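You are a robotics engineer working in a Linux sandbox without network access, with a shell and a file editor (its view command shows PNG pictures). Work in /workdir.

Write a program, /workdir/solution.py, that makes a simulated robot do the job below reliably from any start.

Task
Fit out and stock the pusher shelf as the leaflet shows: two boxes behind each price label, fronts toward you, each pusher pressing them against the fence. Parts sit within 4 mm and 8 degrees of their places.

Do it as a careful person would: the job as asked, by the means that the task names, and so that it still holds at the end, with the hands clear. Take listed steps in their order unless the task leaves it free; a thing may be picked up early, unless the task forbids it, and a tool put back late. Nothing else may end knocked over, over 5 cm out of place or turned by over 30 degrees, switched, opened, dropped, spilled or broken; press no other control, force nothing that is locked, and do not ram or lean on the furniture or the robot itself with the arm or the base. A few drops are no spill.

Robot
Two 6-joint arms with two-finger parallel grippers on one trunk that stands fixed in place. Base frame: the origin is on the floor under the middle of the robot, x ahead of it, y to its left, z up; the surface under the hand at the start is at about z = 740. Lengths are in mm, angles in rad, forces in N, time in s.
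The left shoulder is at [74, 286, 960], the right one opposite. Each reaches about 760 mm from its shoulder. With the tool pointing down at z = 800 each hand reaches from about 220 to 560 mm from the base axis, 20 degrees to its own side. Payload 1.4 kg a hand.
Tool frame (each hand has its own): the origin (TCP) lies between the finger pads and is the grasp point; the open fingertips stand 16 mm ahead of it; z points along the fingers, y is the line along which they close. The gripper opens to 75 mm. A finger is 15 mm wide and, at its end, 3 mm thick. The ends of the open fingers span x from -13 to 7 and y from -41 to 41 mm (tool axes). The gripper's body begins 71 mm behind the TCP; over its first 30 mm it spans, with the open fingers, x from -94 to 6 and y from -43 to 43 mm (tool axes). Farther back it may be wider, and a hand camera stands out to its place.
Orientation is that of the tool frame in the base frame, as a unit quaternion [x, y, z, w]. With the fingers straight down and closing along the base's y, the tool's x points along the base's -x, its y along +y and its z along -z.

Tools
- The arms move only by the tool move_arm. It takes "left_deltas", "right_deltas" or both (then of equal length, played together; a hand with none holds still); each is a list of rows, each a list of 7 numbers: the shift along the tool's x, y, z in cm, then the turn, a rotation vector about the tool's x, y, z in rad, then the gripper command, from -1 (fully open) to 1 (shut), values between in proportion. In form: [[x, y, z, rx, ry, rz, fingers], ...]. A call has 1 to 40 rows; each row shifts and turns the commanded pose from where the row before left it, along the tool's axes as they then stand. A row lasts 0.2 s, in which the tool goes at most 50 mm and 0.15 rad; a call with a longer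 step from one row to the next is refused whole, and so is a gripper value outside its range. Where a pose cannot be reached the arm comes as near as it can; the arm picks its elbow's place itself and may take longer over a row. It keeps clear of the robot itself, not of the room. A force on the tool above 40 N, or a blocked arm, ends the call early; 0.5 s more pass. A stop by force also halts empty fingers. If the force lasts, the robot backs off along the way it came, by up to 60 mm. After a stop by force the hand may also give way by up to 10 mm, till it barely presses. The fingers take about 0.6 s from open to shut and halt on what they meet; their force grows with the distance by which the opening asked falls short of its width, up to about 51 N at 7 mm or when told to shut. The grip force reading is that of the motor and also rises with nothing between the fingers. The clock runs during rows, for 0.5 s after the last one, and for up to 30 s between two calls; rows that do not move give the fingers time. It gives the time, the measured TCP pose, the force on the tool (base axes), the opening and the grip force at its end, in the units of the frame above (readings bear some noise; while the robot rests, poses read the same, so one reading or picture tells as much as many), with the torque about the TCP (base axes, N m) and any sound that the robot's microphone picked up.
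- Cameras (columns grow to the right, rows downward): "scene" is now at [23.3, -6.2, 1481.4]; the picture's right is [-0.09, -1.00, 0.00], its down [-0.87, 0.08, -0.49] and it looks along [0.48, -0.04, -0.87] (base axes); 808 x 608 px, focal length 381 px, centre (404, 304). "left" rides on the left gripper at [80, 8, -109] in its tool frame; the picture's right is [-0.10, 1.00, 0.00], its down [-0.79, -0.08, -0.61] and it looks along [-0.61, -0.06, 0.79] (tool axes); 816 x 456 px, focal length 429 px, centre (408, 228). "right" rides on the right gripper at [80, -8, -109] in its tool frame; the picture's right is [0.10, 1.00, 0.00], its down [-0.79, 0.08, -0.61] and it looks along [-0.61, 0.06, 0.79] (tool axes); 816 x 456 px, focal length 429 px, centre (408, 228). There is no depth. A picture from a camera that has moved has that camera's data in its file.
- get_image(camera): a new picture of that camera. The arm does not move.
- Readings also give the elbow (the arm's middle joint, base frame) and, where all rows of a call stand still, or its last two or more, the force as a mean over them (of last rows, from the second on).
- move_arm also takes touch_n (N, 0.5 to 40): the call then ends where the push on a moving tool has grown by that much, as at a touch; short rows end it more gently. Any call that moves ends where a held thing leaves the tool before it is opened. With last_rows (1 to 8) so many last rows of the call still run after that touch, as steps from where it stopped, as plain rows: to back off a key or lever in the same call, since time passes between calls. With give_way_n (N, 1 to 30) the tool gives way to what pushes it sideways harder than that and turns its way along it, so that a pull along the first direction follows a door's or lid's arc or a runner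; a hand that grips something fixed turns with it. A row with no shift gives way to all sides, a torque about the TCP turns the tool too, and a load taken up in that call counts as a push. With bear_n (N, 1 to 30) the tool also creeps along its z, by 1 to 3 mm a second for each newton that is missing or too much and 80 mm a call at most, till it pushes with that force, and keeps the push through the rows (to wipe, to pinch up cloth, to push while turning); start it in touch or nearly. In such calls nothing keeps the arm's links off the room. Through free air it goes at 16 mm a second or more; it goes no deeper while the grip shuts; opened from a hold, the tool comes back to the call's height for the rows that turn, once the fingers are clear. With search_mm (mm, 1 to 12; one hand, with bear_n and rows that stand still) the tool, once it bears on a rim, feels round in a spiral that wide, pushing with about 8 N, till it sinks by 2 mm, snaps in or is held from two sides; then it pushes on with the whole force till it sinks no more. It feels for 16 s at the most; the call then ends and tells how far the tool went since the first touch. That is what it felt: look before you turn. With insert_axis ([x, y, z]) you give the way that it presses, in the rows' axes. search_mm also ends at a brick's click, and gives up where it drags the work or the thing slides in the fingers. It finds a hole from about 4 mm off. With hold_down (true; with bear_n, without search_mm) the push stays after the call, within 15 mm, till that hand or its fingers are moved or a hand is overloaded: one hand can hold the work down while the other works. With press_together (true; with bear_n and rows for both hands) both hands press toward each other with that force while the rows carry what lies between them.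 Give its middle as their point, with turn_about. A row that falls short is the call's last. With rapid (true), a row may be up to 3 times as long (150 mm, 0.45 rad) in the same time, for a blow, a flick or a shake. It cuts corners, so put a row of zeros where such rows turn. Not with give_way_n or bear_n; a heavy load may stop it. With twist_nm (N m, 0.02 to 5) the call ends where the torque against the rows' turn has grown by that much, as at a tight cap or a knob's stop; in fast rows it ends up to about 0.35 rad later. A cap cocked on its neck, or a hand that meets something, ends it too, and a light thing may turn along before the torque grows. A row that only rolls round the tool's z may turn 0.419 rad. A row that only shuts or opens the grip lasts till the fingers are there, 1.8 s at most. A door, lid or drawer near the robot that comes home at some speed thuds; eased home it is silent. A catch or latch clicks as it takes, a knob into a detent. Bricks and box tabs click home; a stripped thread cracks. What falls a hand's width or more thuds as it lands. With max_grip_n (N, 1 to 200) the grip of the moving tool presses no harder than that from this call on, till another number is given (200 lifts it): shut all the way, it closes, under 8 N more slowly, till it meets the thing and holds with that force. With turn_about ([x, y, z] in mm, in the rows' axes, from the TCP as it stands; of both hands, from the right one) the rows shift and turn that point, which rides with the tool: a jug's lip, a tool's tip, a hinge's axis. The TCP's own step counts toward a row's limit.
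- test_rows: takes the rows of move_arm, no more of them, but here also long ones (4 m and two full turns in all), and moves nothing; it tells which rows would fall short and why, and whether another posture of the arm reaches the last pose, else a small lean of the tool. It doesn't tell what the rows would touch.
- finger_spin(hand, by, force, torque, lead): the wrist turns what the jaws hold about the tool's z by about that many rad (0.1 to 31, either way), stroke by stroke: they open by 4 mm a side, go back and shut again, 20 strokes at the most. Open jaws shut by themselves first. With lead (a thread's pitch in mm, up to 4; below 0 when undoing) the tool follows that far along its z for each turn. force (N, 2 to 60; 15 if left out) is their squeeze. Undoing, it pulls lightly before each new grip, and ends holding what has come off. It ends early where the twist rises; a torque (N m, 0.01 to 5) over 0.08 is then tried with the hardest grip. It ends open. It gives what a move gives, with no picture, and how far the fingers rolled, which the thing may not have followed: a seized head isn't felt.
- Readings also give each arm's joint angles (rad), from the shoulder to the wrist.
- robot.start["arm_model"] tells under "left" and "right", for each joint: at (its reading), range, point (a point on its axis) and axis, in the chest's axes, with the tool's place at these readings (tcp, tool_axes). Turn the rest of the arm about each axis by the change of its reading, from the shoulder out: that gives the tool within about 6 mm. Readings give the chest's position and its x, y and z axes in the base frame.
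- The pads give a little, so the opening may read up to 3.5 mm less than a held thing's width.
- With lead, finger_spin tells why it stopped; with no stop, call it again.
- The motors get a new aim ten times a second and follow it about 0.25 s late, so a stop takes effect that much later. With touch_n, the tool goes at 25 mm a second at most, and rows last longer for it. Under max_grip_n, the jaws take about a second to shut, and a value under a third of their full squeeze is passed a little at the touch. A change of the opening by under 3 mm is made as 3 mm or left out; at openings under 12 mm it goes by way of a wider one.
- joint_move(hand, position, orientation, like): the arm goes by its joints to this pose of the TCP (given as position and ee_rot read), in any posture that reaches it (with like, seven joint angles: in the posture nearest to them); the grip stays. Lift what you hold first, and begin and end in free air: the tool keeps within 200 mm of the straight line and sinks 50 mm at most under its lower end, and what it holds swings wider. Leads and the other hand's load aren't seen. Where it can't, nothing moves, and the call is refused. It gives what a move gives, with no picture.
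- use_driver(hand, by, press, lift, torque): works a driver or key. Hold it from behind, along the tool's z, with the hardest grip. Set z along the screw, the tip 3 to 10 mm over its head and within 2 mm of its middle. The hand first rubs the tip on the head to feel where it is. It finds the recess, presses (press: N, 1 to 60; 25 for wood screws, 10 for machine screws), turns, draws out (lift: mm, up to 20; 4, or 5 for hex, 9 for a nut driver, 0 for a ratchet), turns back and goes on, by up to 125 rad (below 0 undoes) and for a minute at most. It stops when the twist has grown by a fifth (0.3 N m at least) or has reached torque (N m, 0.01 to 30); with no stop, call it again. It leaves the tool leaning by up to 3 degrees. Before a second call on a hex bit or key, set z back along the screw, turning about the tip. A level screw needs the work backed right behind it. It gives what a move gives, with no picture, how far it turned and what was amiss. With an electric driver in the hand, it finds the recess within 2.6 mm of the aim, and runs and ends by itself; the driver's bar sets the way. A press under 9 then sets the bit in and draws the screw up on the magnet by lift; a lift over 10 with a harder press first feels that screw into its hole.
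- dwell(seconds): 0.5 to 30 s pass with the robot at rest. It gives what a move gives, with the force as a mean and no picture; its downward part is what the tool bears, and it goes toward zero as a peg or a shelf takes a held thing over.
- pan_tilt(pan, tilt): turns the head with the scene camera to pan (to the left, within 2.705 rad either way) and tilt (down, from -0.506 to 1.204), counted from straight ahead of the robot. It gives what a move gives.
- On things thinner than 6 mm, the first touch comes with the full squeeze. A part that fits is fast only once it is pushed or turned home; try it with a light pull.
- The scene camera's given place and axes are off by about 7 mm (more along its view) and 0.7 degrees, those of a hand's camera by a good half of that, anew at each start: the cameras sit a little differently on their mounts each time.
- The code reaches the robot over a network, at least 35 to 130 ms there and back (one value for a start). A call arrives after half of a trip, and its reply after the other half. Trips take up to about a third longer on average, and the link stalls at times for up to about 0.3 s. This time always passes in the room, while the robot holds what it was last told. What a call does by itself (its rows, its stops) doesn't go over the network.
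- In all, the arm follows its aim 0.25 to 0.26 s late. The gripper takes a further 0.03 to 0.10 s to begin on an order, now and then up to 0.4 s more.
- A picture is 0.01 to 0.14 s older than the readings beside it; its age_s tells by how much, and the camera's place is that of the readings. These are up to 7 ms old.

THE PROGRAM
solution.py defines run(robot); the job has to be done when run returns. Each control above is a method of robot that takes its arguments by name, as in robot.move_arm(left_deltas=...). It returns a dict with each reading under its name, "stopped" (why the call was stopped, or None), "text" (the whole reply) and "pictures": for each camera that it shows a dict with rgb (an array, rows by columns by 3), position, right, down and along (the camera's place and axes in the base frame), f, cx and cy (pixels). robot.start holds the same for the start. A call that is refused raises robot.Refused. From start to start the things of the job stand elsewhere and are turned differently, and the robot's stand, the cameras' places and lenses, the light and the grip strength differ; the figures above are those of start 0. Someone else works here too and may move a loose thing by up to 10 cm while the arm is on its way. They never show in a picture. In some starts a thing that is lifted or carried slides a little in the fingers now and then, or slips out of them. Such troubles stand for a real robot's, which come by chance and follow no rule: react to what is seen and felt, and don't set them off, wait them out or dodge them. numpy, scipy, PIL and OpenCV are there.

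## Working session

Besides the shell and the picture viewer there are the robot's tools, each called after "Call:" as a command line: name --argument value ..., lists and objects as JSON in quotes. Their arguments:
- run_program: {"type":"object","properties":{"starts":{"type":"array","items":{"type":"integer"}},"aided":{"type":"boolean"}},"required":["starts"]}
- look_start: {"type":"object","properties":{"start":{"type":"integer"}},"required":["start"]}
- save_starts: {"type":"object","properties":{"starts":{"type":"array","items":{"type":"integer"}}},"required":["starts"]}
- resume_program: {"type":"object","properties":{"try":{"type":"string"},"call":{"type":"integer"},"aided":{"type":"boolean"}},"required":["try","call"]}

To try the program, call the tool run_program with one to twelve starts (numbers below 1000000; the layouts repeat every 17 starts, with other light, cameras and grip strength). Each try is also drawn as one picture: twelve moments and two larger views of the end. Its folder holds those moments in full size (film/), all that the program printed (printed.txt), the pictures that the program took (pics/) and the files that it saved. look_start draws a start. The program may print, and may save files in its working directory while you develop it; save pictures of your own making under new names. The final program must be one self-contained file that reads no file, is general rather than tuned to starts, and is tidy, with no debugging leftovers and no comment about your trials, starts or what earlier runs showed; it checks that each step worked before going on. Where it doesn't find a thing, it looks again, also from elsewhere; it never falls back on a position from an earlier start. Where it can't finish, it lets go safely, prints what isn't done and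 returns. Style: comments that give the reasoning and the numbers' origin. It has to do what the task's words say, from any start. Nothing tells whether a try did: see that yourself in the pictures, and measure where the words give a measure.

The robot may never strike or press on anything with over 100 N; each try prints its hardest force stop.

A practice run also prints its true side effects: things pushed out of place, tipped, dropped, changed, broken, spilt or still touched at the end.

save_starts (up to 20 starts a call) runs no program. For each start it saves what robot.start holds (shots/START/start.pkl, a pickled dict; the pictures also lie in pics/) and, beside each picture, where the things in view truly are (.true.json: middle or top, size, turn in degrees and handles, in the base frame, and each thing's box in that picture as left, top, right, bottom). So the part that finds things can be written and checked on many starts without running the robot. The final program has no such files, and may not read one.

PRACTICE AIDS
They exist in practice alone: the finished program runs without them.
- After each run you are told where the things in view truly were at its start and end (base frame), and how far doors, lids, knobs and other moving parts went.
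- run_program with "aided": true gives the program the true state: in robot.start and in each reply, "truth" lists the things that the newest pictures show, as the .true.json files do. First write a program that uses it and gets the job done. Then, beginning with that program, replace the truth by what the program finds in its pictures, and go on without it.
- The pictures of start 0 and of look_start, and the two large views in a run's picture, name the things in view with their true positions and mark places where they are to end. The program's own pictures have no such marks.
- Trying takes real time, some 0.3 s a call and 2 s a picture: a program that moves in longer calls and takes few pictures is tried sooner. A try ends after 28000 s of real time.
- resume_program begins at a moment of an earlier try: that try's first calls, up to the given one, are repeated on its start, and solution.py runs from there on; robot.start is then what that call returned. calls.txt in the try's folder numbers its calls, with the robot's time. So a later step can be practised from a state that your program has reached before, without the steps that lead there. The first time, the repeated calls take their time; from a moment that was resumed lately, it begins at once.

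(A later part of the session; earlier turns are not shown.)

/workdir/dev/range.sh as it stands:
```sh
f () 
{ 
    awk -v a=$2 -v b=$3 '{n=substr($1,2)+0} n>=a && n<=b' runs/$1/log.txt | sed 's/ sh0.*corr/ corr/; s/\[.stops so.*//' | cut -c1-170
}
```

```bash
cd /workdir && for r in 1 7 13 9; do echo "== $r"; grep -hE "groove" runs/039_start$r/log.txt | awk '{printf "%s:%s/%.2f ", $1,$4,$5}'; echo; grep -hE "stance" runs/039_start$r/log.txt | awk '{n=NF; if ($(n-1)>$(n-3)-0.1) print}'; grep -hE "or (fallen )?strip" runs/039_start$r/log.txt | awk '{printf "%s ", $NF}'; echo; done; . dev/range.sh; f 039_start9 672 695; f 039_start7 725 760
```

```text
== 1
[178:-1.0/-0.08 [281:-1.0/-0.10 [385:-1.0/0.01 [485:-1.0/-0.00 [584:-1.0/-0.12 [606:-1.0/-0.01 [710:-1.0/-0.00 
0.63 0.74 0.54 0.78 0.79 0.79 0.78 0.75 0.78 
== 7
[210:-1.0/-0.04 [308:-1.0/-0.09 [335:-1.0/-0.10 [471:-1.0/-0.09 [496:-1.0/-0.10 [602:-1.0/-0.10 
[738 1149]    stance strip 0.1 300 0.09 292
[741 1154]    stance strip 0.09 235 0.07 211
[744 1159]    stance strip 0.15 229 0.32 229
[808 1295]    stance strip 0.03 246 0.02 230
[811 1299]    stance strip 0.12 308 0.1 277
[814 1304]    stance strip 0.18 231 0.25 207
[878 1444]    stance strip 0.07 237 0.06 230
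[882 1449]    stance strip 0.11 294 0.08 275
[885 1459]    stance strip 0.08 240 0.04 229
0.81 0.7 0.72 0.73 0.74 0.68 0.73 0.38 0.13 0.0 0.19 0.19 0.13 0.38 0.0 0.18 0.17 0.1 0.38 0.0 0.19 0.16 0.1 
== 13
[164:-1.0/0.06 [299:1.0/0.10 [425:-1.0/0.07 [558:-1.0/0.03 [687:-1.0/0.12 [785:-1.0/0.11 
[299 483]    stance strip 0.3 308 0.59 293
0.79 0.77 0.77 0.5 0.51 0.51 
== 9
[215:-1.0/-0.08 [317:-1.0/0.03 [443:-1.0/0.01 [578:-1.0/-0.11 [672:-1.0/-0.07 [701:1.0/-0.06 [800:-1.0/0.14 
0.69 0.74 0.74 0.69 0.55 0.5 0.51 0.74 0.84 0.77 
[672 1063]   look l corr [-0.06  0.03  0.   -0.02 -0.06 -0.04] true-est [-0.   0.1 -0.4] dyaw -0.3 tilt 90 (est 0) w=50.2
[672 1063]    stance fallen strip 0.74 252 0.29 218
[672 1063]    groove -1.0 -0.071214914
[672 1063] STEP price strip
[675 1069] leg left fallen strip [336.8   3.9 740.    0.   -0.   89.2] [ 30.   -0.   18.5 180.    0.   -0. ] goal [340.   0. 890.  45.   0. 180.]
[679 1076]   look l corr [-0.23  0.35  0.16  0.05 -0.07  0.02] true-est [-0.9  0.  -0.4] dyaw -0.3 tilt 90 (est 0) w=44.2
[682 1079]   look l corr [-0.8  -0.34  0.    0.04 -0.06  0.04] true-est [-0.9  0.  -0.4] dyaw -0.4 tilt 90 (est 0) w=44.2
[689 1085]    at grip [ 1.06 -2.67  6.51  0.64 -0.11  0.06] 0.8
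[692 1088]    rss 389
[694 1090]    RESTING 0.5
[731 1131]    rss 397
[733 1136]    RESTING 0.5
[735 1137]    found strip 0.38 False
[735 1137]    or strip 0.38
[735 1137]   OFF strip None true-est [-291.2  394.3   20. ] dyaw -26.4 tilt 3 (est 0)
[735 1137] survey: pushers [np.float64(-0.0), np.float64(0.0), np.float64(-0.0)] missing []
[738 1149]   look r corr [ 0.8  -1.21  0.25 -0.23 -0.08  0.03] true-est [-349.5  337.3   20. ] dyaw -18.5 tilt 3 (est 0) w=15.1
[738 1149]    stance strip 0.1 300 0.09 292
[741 1154]   look r corr [0. 0. 0. 0. 0. 0.] true-est [-398.9  266.6   20. ] dyaw -9.6 tilt 3 (est 0) w=15.1
[741 1154]    stance strip 0.09 235 0.07 211
[744 1159]   look r corr [ 0.72 -0.35 -0.51 -0.06  0.01  0.03] true-est [-436.   206.6   20. ] dyaw -0.5 tilt 3 (est 0) w=15.1
[744 1159]    stance strip 0.15 229 0.32 229
[744 1159]    NOT THERE fallen strip [ 271.9 -461.8  740.     0.     0.   -90.1]
[747 1165]   look r di0.56/64 di0.59/140 di0.55/139 di0.57/155 corr [-0.31  0.19  0.07 -0.02 -0.07  0.03]  w=15.1
[747 1165]    found strip 0.13 False
[747 1165]    or strip 0.13
[751 1177]    RESTING 0.5
[753 1178]   look l corr [ 0.39 -1.23 -0.49  0.09  0.01 -0.02]  w=20.2
[753 1178]    found strip 0.0 False
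[753 1178]    or strip 0.0
[755 1181]    RESTING 1.4
[757 1182]   look l corr [ 0.25  0.49  0.14  0.02 -0.03  0.07]  w=20.2
[757 1182]    found strip 0.19 False
[757 1182]    or strip 0.19
```

```bash
cd /workdir; ls; ls bak | tail -30; wc -l src/*.py; ls runs | tail -30
```

```text
bak
dev
pics
runs
shots
solution.py
src
start0
000_lib
001_job0
002_before_inhand
003_r019
004_r020
005_r021
006_r022
007_r023
008_r024
009_r025
010_r027
011_r036
solution_r037.py
   154 src/a_geometry.py
   143 src/b_shapes.py
   290 src/c_vision.py
   245 src/d_arm.py
   460 src/e_planning.py
   331 src/f_finding.py
   646 src/g_job.py
  2269 total
036_start12
036_start14
036_start15
036_start2
036_start3
036_start4
036_start8
036_start9
037_start114
037_start115
037_start116
037_start117
037_start118
037_start119
037_start120
037_start121
037_start122
037_start123
037_start124
037_start125
038_start0
038_start13
038_start2
038_start7
039_start1
039_start13
039_start2
039_start6
039_start7
039_start9
```

```bash
cd /workdir; cat src/g_job.py
```

```text
# ------------------------------------------------------------------ handling

PARK = np.array([-0.85, -0.2, 1.8, 1.2, np.pi / 2, 0])      # out of the head camera's view of the table

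# How things go in: the height of the rim above their seat, the height below which an end is surely
# in (the soft arm's readings sink up to 6 mm into what they press on), 1 if the ends go inside the
# rim and -1 if over it, and the pitch (degrees) that keeps one end above the rim as the other enters.
SEATS = {"divider": (12, 6.5, 1, 5.5), "fence": (12, 6.5, 1, 2.8), "strip": (17, 7.5, -1, 3.2),
         "rose": (54, 48.5, 1, 8), "tea": (54, 48.5, 1, 8), "plaster": (54, 48.5, 1, 13)}
MASS = {"divider": 0.06, "fence": 0.1, "strip": 0.06, "rose": 0.1, "tea": 0.1, "plaster": 0.05}
FREE_SIGHT = (0, -0.27), (0.9, 0.25)            # middle and half size of a hand picture's part without fingers
MATCHED = 0.36                                  # edges that lie at random match up to about 0.3
SQUEEZE = {"rose": 30, "tea": 30, "plaster": 22}            # N; a plaster box caves in at about 37


class Entry:
    """The way of a held thing into its seat, one end first. Places are given by the foot of that
    leading end: along toward the end of its seat, aside and up, all from where it will rest."""

    def __init__(self, arm, seat):
        self.arm, self.seat = arm, seat
        self.rim, self.within, self.inward, self.pitch = SEATS[arm.held.kind]
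        rooms = {}
        for self.end in (-1, 1):
            # The end on the camera's side is nearest to the wrist's axes and wanders least.
            rooms[self.end] = min(arm.room(self.at(-5, 0, self.rim + 4)), 0.12) + 0.01 * self.end * arm.grip[0, 0]
        self.end = max(rooms, key=rooms.get)

    def at(self, along, aside, up, level=False, yaw=0):
        """The tool's pose."""
        tip = self.end * self.arm.held.shape.high[0]
        return (shift(z=up) @ self.seat @ shift(tip + along * self.end * self.inward, aside) @ turn(2, yaw * DEG)
                @ turn(1, 0 if level else self.end * self.pitch * DEG) @ shift(-tip) @ inv(self.arm.grip))

    def ends(self):
        """The places of the leading and of the trailing end."""
        thing = self.arm.held
        tips = np.outer([self.end, -self.end], [thing.shape.high[0], 0, 0])
        off = put(thing.T, tips) - put(self.seat, tips)
        return np.c_[(off @ self.seat[:3, :2]) * [self.end * self.inward, 1], off[:, 2]]

    def entered(self):
        """Whether each end is below the rim."""
        return self.ends()[:, 2] < self.within


class Worker:
    """The two arms at work in the world. One moves at a time; the other is parked."""

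    def __init__(self, robot):
        self.robot, self.world = robot, None
        self.source = None                      # where the thing in hand was taken from the table
        self.arms = [Arm(robot, name) for name in SIDE]

    # ---- getting about

    def outline(self, arm):
        """Points on the hand and on what it holds, in the tool's axes."""
        points = hand_points(round(arm.opening))
        return np.vstack([points, put(arm.grip, own_points(arm.held.kind))]) if arm.held else points

    def travel(self, arm, q):
        way = route(arm, q, self.outline(arm), Relief(self.world.solids(without=arm.held)), self.world.ground)
        check(way, "no clear way for the hand")
        if len(way) > 1:
            stopped = arm.swing(*way[:-1])
            check(not stopped, stopped)
        # The last course is a move of its own, so that it starts from where the arm has really got to.
        stopped = arm.swing(course(arm, arm.q, q))
        check(not stopped, stopped)

    def park(self, arms):
        for arm in arms:
            if np.abs(arm.q - PARK).max() > 0.15:
                self.travel(arm, PARK)

    def go(self, arm, T):
        self.park(other for other in self.arms if other is not arm)
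        self.travel(arm, arm.joints_for(T))

    def glide(self, arm, *poses, step=15):
        stopped = arm.move(*poses, step=step)
        check(not stopped, stopped)

    def creep(self, arm, T, stages=3):
        """A short move in stages, each of which takes back what friction has bent the last one by."""
        start = arm.T
        for k in range(stages):
            self.glide(arm, blend(start, T, (k + 1) / stages), step=5)

    # ---- looking with the hand

    def sight(self, arm, wanted=None, reach=9):
        """Take a hand picture and learn from it. The view's `found` tells each thing's match and
        number of points."""
        world, picture, best = self.world, arm.look(), None
        before = {t: t.T for t in world.things if t is not arm.held and t is not world.leaflet}
        if arm.held:
            arm.check_grip(picture)
        # A right fit rates about 0.6. One that rates less may have locked on the neighbours of the
        # shelf's many parallel lines, so a wider search follows.
        for wide in (False, True) if arm.calibrated else (True,):
            view = copy.copy(picture)
            for thing, T in before.items():
                thing.T, thing.C = T, None
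            if wide:
                arm.place(view, doubt=25)
                pixels, rolls = (24, [0]) if arm.calibrated else (75, np.arange(-9, 10, 3))
                aim_camera(view, [*before], world.things, pixels, rolls)
            view.found = world.refine(view, [*before], wanted, reach)
            match, counts = np.array(list(view.found.values())).T
            view.match = match @ counts / counts.sum() if counts.sum() > 80 else 0
            if not best or view.match > best.match + 0.05:
                best, after = view, {t: t.T for t in before}
            if view.match > 0.55 or counts.sum() < 150:
                break
        for thing, T in after.items():
            thing.T = T
        if best.match > MATCHED:
            arm.learn(best)
        if arm.held:
            arm.held.T = arm.T @ arm.grip
        return best

    def lookouts(self, arm, target, distances):
        """Tool poses, well above everything and within the table's width (there are walls beyond),
        from which the hand's camera sees the target."""
        T = looks_at(arm, target, distances)
        T = T[self.world.within(T[:, :3, 3], -400, 400, 560)]
        return T[Relief(self.world.solids()).gap(T, hand_points(75)[::3], WIDE) > 60]

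    def nearer_arm(self, point):
        return self.arms[int(point[1] < 0)]

    def side_views(self, arm, thing):
        """Hand pictures of a thing, one after another, from about 35 degrees beside it and with as
        much of it in sight as can be."""
        T = self.lookouts(arm, put(thing.T, thing.shape.high * [0, 0, 0.5]), (260, 330))
        cameras = T @ arm.mount
        eyes = put(inv(thing.T), cameras[:, :3, 3])
        costs = np.abs(np.abs(eyes[:, 1]) / np.linalg.norm(eyes, axis=1) - 0.6) + np.abs(eyes[:, 0]) / 1000
        costs += np.linalg.norm(arm.joints_for(T) - arm.q, axis=1) / 20
        points = put(thing.T, block(*np.linspace(thing.shape.low, thing.shape.high, 3).T))
        P = put_all(inv(cameras), points)
        costs += (np.abs(P[..., :2] / P[..., 2:] - FREE_SIGHT[0]) > FREE_SIGHT[1]).any(2).mean(1)
        others = [t for t in self.world.things if t is not thing]
        for k in np.argsort(costs)[:40]:
            depths = [t.shape.hit(put(inv(t.T), cameras[k, :3, 3]), (points - cameras[k, :3, 3]) @ t.T[:3, :3])[0]
                      for t in others]
            costs[k] += (np.min(depths, 0) < 1).mean() - 1
        for _ in range(min(len(T), 3)):
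            k = costs.argmin()
            costs += 2 * (np.linalg.norm(eyes - eyes[k], axis=1) < 120)
            self.go(arm, T[k])
            yield self.sight(arm, None if thing.home else thing, 25)

    def inspect(self, thing):
        """Confirm where a loose thing stands and which way it faces."""
        if not thing.on_shelf and self.world.within(thing.T[:3, 3], FENCE_X - 6, 167, 179):     # it has dropped there
            thing.T = shift(z=DECK if thing.item in LANES else FLOOR) @ thing.T
        for view in self.side_views(self.nearer_arm(thing.T[:3, 3]), thing):
            if thing.item == "strip":
                self.world.check_stance(view, thing)
            if view.found[thing][0] > MATCHED and self.world.check_front(view, thing):
                self.world.note_ground(thing)
                thing.inspected = True
                break
        return thing.inspected

    def search_around(self, point):
        """Look down on a point of the table with a hand's camera, for the parts that are missing."""
        arm = self.nearer_arm(point)
        T = self.lookouts(arm, point, (380, 440))
        if len(T):
            self.go(arm, T[(T @ arm.mount)[:, 2, 3].argmax()])
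            self.world.find_missing(Finder(self.sight(arm).halved()))

    def account_for_parts(self):
        """Make sure of every loose part: one that is overlooked could be run into."""
        world = self.world
        places = list(put(world.shelf.T, block((-100, 120), (0, 230, -230, 440, -440), [0])))
        for _ in range(40):
            unsure = [t for t in world.parts if not (t.home or t.inspected)]
            if unsure:
                thing = max(unsure, key=lambda t: t.T[1, 3])
                if not self.inspect(thing):
                    note("   NOT THERE", thing.kind, show(thing.T))
                    world.parts.remove(thing)
                    places.insert(0, thing.T[:3, 3])
            elif world.missing() and places:
                self.search_around(places.pop(0))
        check(not world.missing(), "not found standing on the table: " + ", ".join(world.missing()))

    def seated(self, arm, thing, seat):
        """Whether a part that has just been let go sits in its seat, the right way round."""
        shown = False
        for view in self.side_views(arm, thing):
            thing.T, shown = seat, shown or view.found[thing][0] > 0.5
            if verdict := seating(view, thing, self.world.things, SEATS[thing.kind][0]):
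                return verdict > 0 and self.world.check_front(view, thing) >= 0
        return shown

    def calibrate(self, arm):
        """Look at the shelf from five postures, each as unlike the earlier ones as can be."""
        T = self.lookouts(arm, put(self.world.shelf.T, np.array([40, 60 * arm.side, 20])), (280, 340))
        q = arm.joints_for(T)
        novelty, seen, matches = -np.linalg.norm(q - np.median(q, 0), axis=1), [], 0
        for k in range(5):
            seen.append(novelty.argmax())
            novelty = np.linalg.norm(q[:, None] - q[seen], axis=2).min(1)
            self.go(arm, T[seen[-1]])
            if k == 0:
                arm.find_fingers()
            matches += self.sight(arm).match > MATCHED
        arm.calibrated = matches >= 4
        if not arm.calibrated:
            arm.forget()
            raise Trouble(f"the {arm.name} hand's pictures don't fit the shelf")

    # ---- taking and leaving

    def take(self, arm, thing, grip, opening):
        arm.open_to(opening)
        for rise, least in ((2 * RISE, 0.2), (RISE, 0.32)):
            above, lean = hover(arm, thing.T @ grip.take, rise, astride=True)
            if np.isfinite(lean):
                self.go(arm, above)
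                view = self.sight(arm, thing)
                check(view.found[thing][0] > least, f"the {thing.kind} is not where it was")
        T = thing.T @ grip.take
        arm.settle(hover(arm, T, RISE, astride=True)[0], 2, 1, 2)
        self.glide(arm, T)
        arm.settle(T)
        note("   at grip", tw(inv(arm.T) @ T), arm.room(T))
        check(arm.miss(T)[0] < 5, "the fingers met something")
        arm.open_to(0, max_grip_n=SQUEEZE.get(thing.kind, 200))
        arm.play(arm.still(2))
        check(-3.5 < arm.opening - grip.width < 2.5 + grip.span - grip.width, "the fingers missed")
        # The pads centre the thing and turn it flat; in their own plane it stays where it was.
        short = twist(untwist(inv(T) @ arm.T) * [1, 0, 1, 0, 1, 0])
        arm.hold(thing, inv(grip.T @ short), grip.release)
        arm.load = MASS[thing.item]
        self.glide(arm, hover(arm, arm.T, RISE, astride=True)[0])
        if grip.slant:
            arm.hold(thing, inv(grip.held_at(arm.opening) @ short), grip.release)

    def let_go(self, arm, rest):
        """Leave the held thing, which will come to rest at this pose."""
        arm.relax()
        arm.held.T, arm.held, arm.load = rest, None, 0.0
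        arm.open_to(arm.release)
        self.glide(arm, hover(arm, arm.T, RISE)[0], step=10)

    def bring(self, arm, stop):
        """Carry the held thing to above a stop, and see there how it sits in the fingers."""
        for _ in range(3):
            grip = arm.grip
            self.go(arm, hover(arm, arm.tool_for(shift(stop.beyond) @ stop.T), stop.rise + RISE * arm.swung)[0])
            self.sight(arm)
            if arm.grip is grip or arm.swung:
                break

    def set_down(self, arm, stop):
        self.bring(arm, stop)
        T = arm.tool_for(stop.T)
        self.glide(arm, shift(z=6) @ T, step=10)
        arm.settle(shift(z=6) @ T, 1.5, 0.5, 2)
        self.glide(arm, shift(z=-9) @ T, step=4)
        rest = arm.T @ inv(T) @ stop.T
        self.let_go(arm, standing(*rest[:2, 3], yaw_of(rest)))

    def put_back(self, arm):
        """Set the held thing down on the table, if possible where it came from."""
        planner = Planner([arm], arm.held, self.world.solids(without=arm.held), self.world.ground)
        stop = planner.resting_place(arm, arm.tool_for(pose()), self.source)
        check(stop, "no place to set it down")
        self.set_down(arm, stop)

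    def put_below(self, arm):
        """The last resort: lower the held thing onto whatever lies below it."""
        thing, relief = arm.held, Relief(self.world.solids(without=arm.held))
        arm.move(shift(z=-relief.gap(arm.T, self.outline(arm))) @ arm.T, step=8)
        self.let_go(arm, standing(*thing.T[:2, 3], yaw_of(thing.T)))

    def seat_part(self, arm, stop):
        """Put a thin part in as a person would: one end first, pecking about until it drops below
        the rim; then along to the seat's end, which lines up the other end; then level."""
        entry, kind = Entry(arm, stop.T), arm.held.kind
        at, rim = entry.at, entry.rim
        asides = np.arange(-5, 5.1, 0.25)
        odds = np.exp(-0.5 * (asides / 1.8) ** 2)   # of the seat's lying there; it has 1.2 mm of play a side
        strays = [0]                            # by how much the joints' friction bends the way down
        for along in [-5] * 4 + [-8] * 6:
            aside = asides[gaussian_filter(odds, 3).argmax()] - np.mean(strays)
            self.glide(arm, at(along, aside, rim + 4), step=12)
            arm.settle(at(along, aside, rim + 4), 0.6, 0.2, 2)
            self.glide(arm, at(along, aside, min(rim - 15, -1)), step=5)
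            note("peck", along, aside, entry.ends().ravel())
< truncated lines 301-349 >
...    self.creep(arm, at(off + 3, 0, rim - 11), 2)
                self.creep(arm, at(off + 3, 0, rim - 15, True), 2)
                self.watch(arm)
                note("levelled", entry.ends().ravel())
                if entry.entered().all():
                    break
            off += 5 if entry.entered()[0] else -5
            arm.relax()
            self.glide(arm, shift(z=20) @ arm.T)
        else:
            raise Trouble(f"the {kind} box did not find its way in")
        self.creep(arm, at(off, 0, 10, True), 2)
        if arm.room(shift(z=10) @ stop.end @ inv(arm.grip)) > 0.05:
            entry.seat = stop.end
            self.glide(arm, at(off, 0, 9, True), step=6)
        arm.settle(at(off, 0, 7, True), 1, 0.5, 2)
        self.glide(arm, at(off, 0, -5, True), step=4)
        self.sight(arm)
        note("down", entry.ends().ravel())
        check(entry.ends()[:, 2].max() < 8, f"the {kind} box did not go all the way down")

    def plan(self, things, goals):
        """The cheapest first carry toward a goal for any of these things: its planner, hand, grip and stop; or None."""
        world, least, best = self.world, np.inf, None
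        for thing in things:
            planner = Planner(self.arms, thing, world.solids(without=thing), world.ground)
            leg = planner.first_leg(goals, least)
            if leg and leg[0] < least:
                least, best = leg[0], (planner, *leg[1:])
        return best

    def carry(self, kind, goals, home):
        """Bring a loose thing of this kind to one of the goals, or at least a stage nearer.
        One that lies askew on the shelf goes first."""
        spare = [t for t in self.world.parts if t.item == kind and not t.home]
        loose = [t for t in spare if t.kind == kind]
        leg = self.plan([t for t in loose if t.on_shelf] or loose, goals)
        if not leg:
            return self.rescue(min(spare, key=lambda t: t in loose))
        planner, arm, grip, stop = leg
        thing = planner.thing
        note("leg", arm.name, kind, show(thing.T), show(grip.T), grip.slant, "goal" if stop in goals else "relay", show(stop.T))
        if not thing.on_shelf:
            self.source = thing.T
        try:
            self.take(arm, thing, grip, planner.opening(arm, grip)[0])
            if stop not in goals:
                return self.set_down(arm, stop)
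            self.bring(arm, stop)
            check(not arm.swung, f"the {kind} has swung round in the fingers")
            if kind in LANES:
                self.lower_box(arm, stop)
                thing.home = home
                # One that leans toward the robot falls back on its foot.
                middle = put(thing.T, thing.shape.low * [0, 1, 0]) + thing.shape.high[1] * self.world.shelf.T[:3, 0]
                self.let_go(arm, standing(*middle[:2], yaw_of(stop.T), TABLE + DECK))
                self.sight(arm, thing)
                note("placed", tw(inv(stop.end) @ thing.T))
            else:
                self.seat_part(arm, stop)
                thing.home = home
                self.let_go(arm, stop.T)
                check(self.seated(arm, thing, stop.T), f"the {kind} does not sit right")
        except Trouble:
            thing.home, thing.inspected = None, False
            arm.mishaps[grip] += 1
            raise

    def hand_over(self, giver, stop):
        """Hold the fallen strip out to the other hand, which takes it by its thickness and sets it down upright."""
        self.bring(giver, stop)
        strip, taker = giver.held, self.arms[giver.side > 0]
        upright = strip.T @ shift(0, strip.shape.low[1], strip.shape.high[2] / 2) @ turn(0, -np.pi / 2)
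        # The two hands' fingers are clear of each other from 80 mm apart.
        grips = [g for g in grips_for("strip") if abs(g.T[0, 3] - inv(giver.grip)[0, 3]) > 80]
        costs = reach_costs(taker, upright[None], [g.T for g in grips], 0)[0] + [g.cost for g in grips]
        check(costs.min() < np.inf, "the other hand can't reach the strip")
        grip = grips[costs.argmin()]
        T = upright @ grip.T
        note("hand over", giver.name, show(inv(giver.grip)), show(grip.T), show(stop.T))
        taker.open_to(grip.width + PICK_PLAY[0])
        self.travel(taker, taker.joints_for(T @ shift(z=-60)))
        self.glide(taker, T)
        taker.settle(T)
        taker.open_to(0, max_grip_n=200)
        taker.play(taker.still(2))
        taken = abs(taker.opening - grip.width) < 3.5
        note("   taken", taken, taker.opening, tw(inv(T) @ taker.T))
        if taken:
            giver.held, giver.load, taker.load = None, 0.0, giver.load
            strip.become("strip", taker.T @ inv(grip.T))
        leaver = giver if taken else taker
        leaver.open_to(50)
        leaver.move(leaver.T @ shift(z=-60))
        check(taken, "the other hand missed the strip")
        taker.hold(strip, inv(grip.T), grip.release)
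        self.put_back(taker)

    def rescue(self, thing):
        """Bring a thing that has been dropped back on its foot, or first to where there is room to
        take it. The next look round shows how it has ended up."""
        check(thing.item == "strip" or thing.kind != thing.item, f"no {thing.item} is within reach")
        planner = Planner(self.arms, thing, self.world.solids(without=thing), self.world.ground)
        goals, self.source, thing.inspected = meetings(), thing.T, False
        if thing.kind == "fallen strip" and (leg := planner.first_leg(goals, np.inf)):
            _, arm, grip, stop = leg
            note("leg", arm.name, thing.kind, show(thing.T), show(grip.T), "goal" if stop in goals else "relay", show(stop.T))
            self.take(arm, thing, grip, planner.opening(arm, grip)[0])
            return self.hand_over(arm, stop) if stop in goals else self.set_down(arm, stop)
        plan = thing.item in LANES and planner.tipping(thing.T) or planner.dragging()
        check(plan, f"no room to stand the {thing.item} up")
        arm, way = plan
        note("stroke", arm.name, show(thing.T), show(way[0]), way[-1][:3, 3] - way[0][:3, 3])
        arm.open_to(0)
        self.go(arm, hover(arm, thing.T @ way[0], RISE)[0])
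        check(self.sight(arm, thing).found[thing][0] > MATCHED, f"the {thing.item} is not where it was")
        self.glide(arm, thing.T @ way[0])
        arm.settle(thing.T @ way[0])
        self.glide(arm, *thing.T @ way[1:], step=4)
        arm.relax()
        self.glide(arm, hover(arm, arm.T, RISE)[0])

    def shove(self, lane, distance, overrun):
        """Move a pusher by this distance with shut fingers."""
        world, pusher = self.world, self.world.pushers[lane]
        fixed = Relief(STAND + solids_of(t for t in world.things if t is not pusher and t not in world.boxes_in(lane)))
        plan = Planner(self.arms, pusher, world.solids(without=pusher), world.ground).shove(distance, overrun, fixed)
        check(plan, "the pusher is out of reach")
        arm, start, mark = plan
        along = world.shelf.T[:3, 0] * np.sign(distance)
        arm.open_to(0)
        self.go(arm, hover(arm, start, 35)[0])
        self.sight(arm)
        self.glide(arm, start)
        arm.settle(start, 1.5, 1, 2)
        for _ in range(4):
            self.glide(arm, mark, step=12)
            note("shove", arm.name, tw(inv(pose(mark[:3, 3])) @ pose(arm.T[:3, 3]))[:3])
            if (mark - arm.T)[:3, 3] @ along < 2:
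                break
        if distance > 0:
            arm.relax()
        pusher.T = world.pusher_at(lane, PUSHER_LOCK if distance > 0 else stocked_travel(lane))
        self.glide(arm, pose(-12 * along) @ arm.T, hover(arm, pose(-12 * along) @ arm.T, 35)[0])


def stocked_travel(lane):
    """How far back two boxes that stand against the fence hold their pusher."""
    return FENCE_FACE + 4 * SHAPES[lane].high[1] - SHAPES["pusher"].low[0] - PUSHER_X


# ------------------------------------------------------------------ the job

class Job(Worker):

    def __init__(self, robot):
        super().__init__(robot)
        self.head_error = pose()                # the head camera's true pose in its given one
        self.tries = collections.Counter()      # per step

    def filled(self, home):
        return any(t.home == home for t in self.world.parts)

    def stock(self, lane, home):
        world = self.world
        for box in world.parts:
            # One that has slipped out of the fingers into its place may stay there.
            T = inv(world.shelf.T) @ box.T
            in_place = box.on_shelf and abs(T[1, 3] - LANES[lane]) < 6 and T[1, 0] < -0.99
            if box.kind == lane and in_place and not box.home:
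                box.home = home
                return
        backs = [put(inv(world.shelf.T) @ t.T, t.shape.corners)[:, 0].max() for t in world.boxes_in(lane)]
        # The fingers pass above the fence, but need 14 mm between two boxes.
        self.carry(lane, lane_goals(world.shelf, lane, max(backs, default=FENCE_FACE - 11) + 14), home)

    def release(self, lane):
        """Pull a pusher off its lock, and see that it has pressed the boxes against the fence.
        Print on the lids passes for edges, so the back box has to match better there than where it was."""
        world = self.world
        back, _, _ = moving = [*world.boxes_in(lane), world.pushers[lane]]
        stayed = [Thing(t.kind, t.T, spread(1, 0.5)) for t in moving]
        others = [t for t in world.things if t not in moving]
        # At the end of its reach the finger may come down 10 mm farther back than meant.
        self.shove(lane, -26 - 6 * min(self.tries[f"release the {lane} pusher"] - 1, 2), -20)
        self.survey()
        check(world.travel(lane) < PUSHER_LOCK - 6, "the pusher is still locked")
        for view in self.side_views(self.nearer_arm(back.T[:3, 3]), back):
            (match, count), rival = view.found[back], fit(view, stayed, others + stayed, (2, 1.2, 0.7))[0][0]
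            note("released", match, count, rival)
            if count > 30 and match > max(rival + 0.1, 0.42):
                return
        for thing, old in zip(moving, stayed):
            thing.T = old.T
        raise Trouble("the boxes have not moved up to the fence")

    def stages_left(self):
        """What the leaflet shows and is not done yet, stage by stage: the names of each stage's
        steps, and what does them. Within a stage the order is free."""
        world = self.world

        def fitting(kind, seats):
            return {name: functools.partial(self.carry, kind, seat_goals(world.shelf, kind, y), name)
                    for name, y in seats.items() if not self.filled(name)}

        # The middle lane comes first, while the hand can still lean over the outer ones.
        rows = [{f"{row} {lane} box": functools.partial(self.stock, lane, f"{row} {lane} box")
                 for lane in ("tea", "plaster", "rose") if not self.filled(f"{row} {lane} box")}
                for row in ("front", "back")]
        unfilled = [lane for lane in LANES if len(world.boxes_in(lane)) < 2]
        locks = {f"lock the {lane} pusher": functools.partial(self.shove, lane, PUSHER_LOCK + 2 - world.travel(lane), 4)
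                 for lane in unfilled if world.travel(lane) < PUSHER_LOCK - 6}
        releases = {f"release the {lane} pusher": functools.partial(self.release, lane)
                    for lane in LANES if lane in unfilled or world.travel(lane) > stocked_travel(lane) + 4}
        stages = [fitting("divider", {f"divider {k + 1}": y for k, y in enumerate(POCKET_YS)}),
                  fitting("fence", {"fence": 0}), fitting("strip", {"price strip": 0}), locks, *rows, releases]
        return list(filter(None, stages))

    def survey(self):
        self.park(self.arms)
        view = View(self.robot.get_image(camera="scene")["pictures"]["scene"])
        view.T, view.C = view.given @ self.head_error, spread(2, 0.2) if self.world else view.C
        view.hidden = view.cover(STAND[:1] + [s for arm in self.arms for s in arm.solids()], 3)
        finder = Finder(view)
        self.world = self.world or World(finder)
        self.world.survey(finder)
        self.head_error = inv(view.given) @ view.T
        return view

    def find_shelf(self):
        """The first look. With the head straight and tilted by 1 rad, the whole table is in view."""
        for arm in self.arms:
            arm.swing(course(arm, arm.q, PARK))
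        for pan, tilt in ((0, 1.0), (0.2, 0.85), (-0.2, 0.85), (0, 1.15), (0, 0.7)):
            self.robot.pan_tilt(pan=pan, tilt=tilt)
            with contextlib.suppress(Trouble):
                self.survey()
                break
        check(self.world, "the shelf and its leaflet are not in sight")
        self.robot.pan_tilt(pan=0, tilt=1.0)

    def look_round(self):
        for arm in self.arms:
            if not arm.calibrated:
                self.calibrate(arm)
        self.survey()
        self.account_for_parts()

    def recover(self, last):
        """Put back what a hand holds, and lift the hands clear."""
        for arm in self.arms:
            if arm.held and last:
                self.put_below(arm)
            elif arm.held:
                arm.relax()
                arm.move(hover(arm, arm.T, RISE)[0])
                self.put_back(arm)
            elif np.abs(arm.q - PARK).max() > 0.15:
                arm.relax()
                arm.open_to(max(arm.opening + 10, 20))
                arm.move(hover(arm, arm.T, RISE)[0])

    def attempt(self, name, action):
        """Whether an action has worked. After trouble, the hands are made free for the next one."""
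        for k in range(5):
            try:
                self.recover(k == 4) if k else action()
                return k == 0
            except (Trouble, self.robot.Refused) as trouble:
                print(f"{name}: {trouble}")
        return False

    def work(self):
        """Each round looks afresh and takes a step of the first stage that is not done, so one that
        has failed is tried again. One that keeps failing lets the others of its stage go first."""
        self.find_shelf()
        tries = self.tries
        while max(tries.values(), default=0) < 12 and not any(arm.held for arm in self.arms):
            if not self.attempt("looking round", self.look_round):
                tries["looking round"] += 4
            elif stages := self.stages_left():
                name = min(stages[0], key=lambda name: tries[name] // 5)
                note("STEP", name)
                tries[name] += 1
                self.attempt(name, stages[0][name])
            else:
                return


def run(robot):
    job = Job(robot)
    try:
        job.work()
        job.park(job.arms)
    except (Trouble, robot.Refused) as trouble:
        print(f"Stopped: {trouble}")
    left = [name for stage in job.stages_left() for name in stage] if job.world else ["everything"]
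    print("Not done: " + ", ".join(left) if left else "The shelf is fitted out and stocked.")
```

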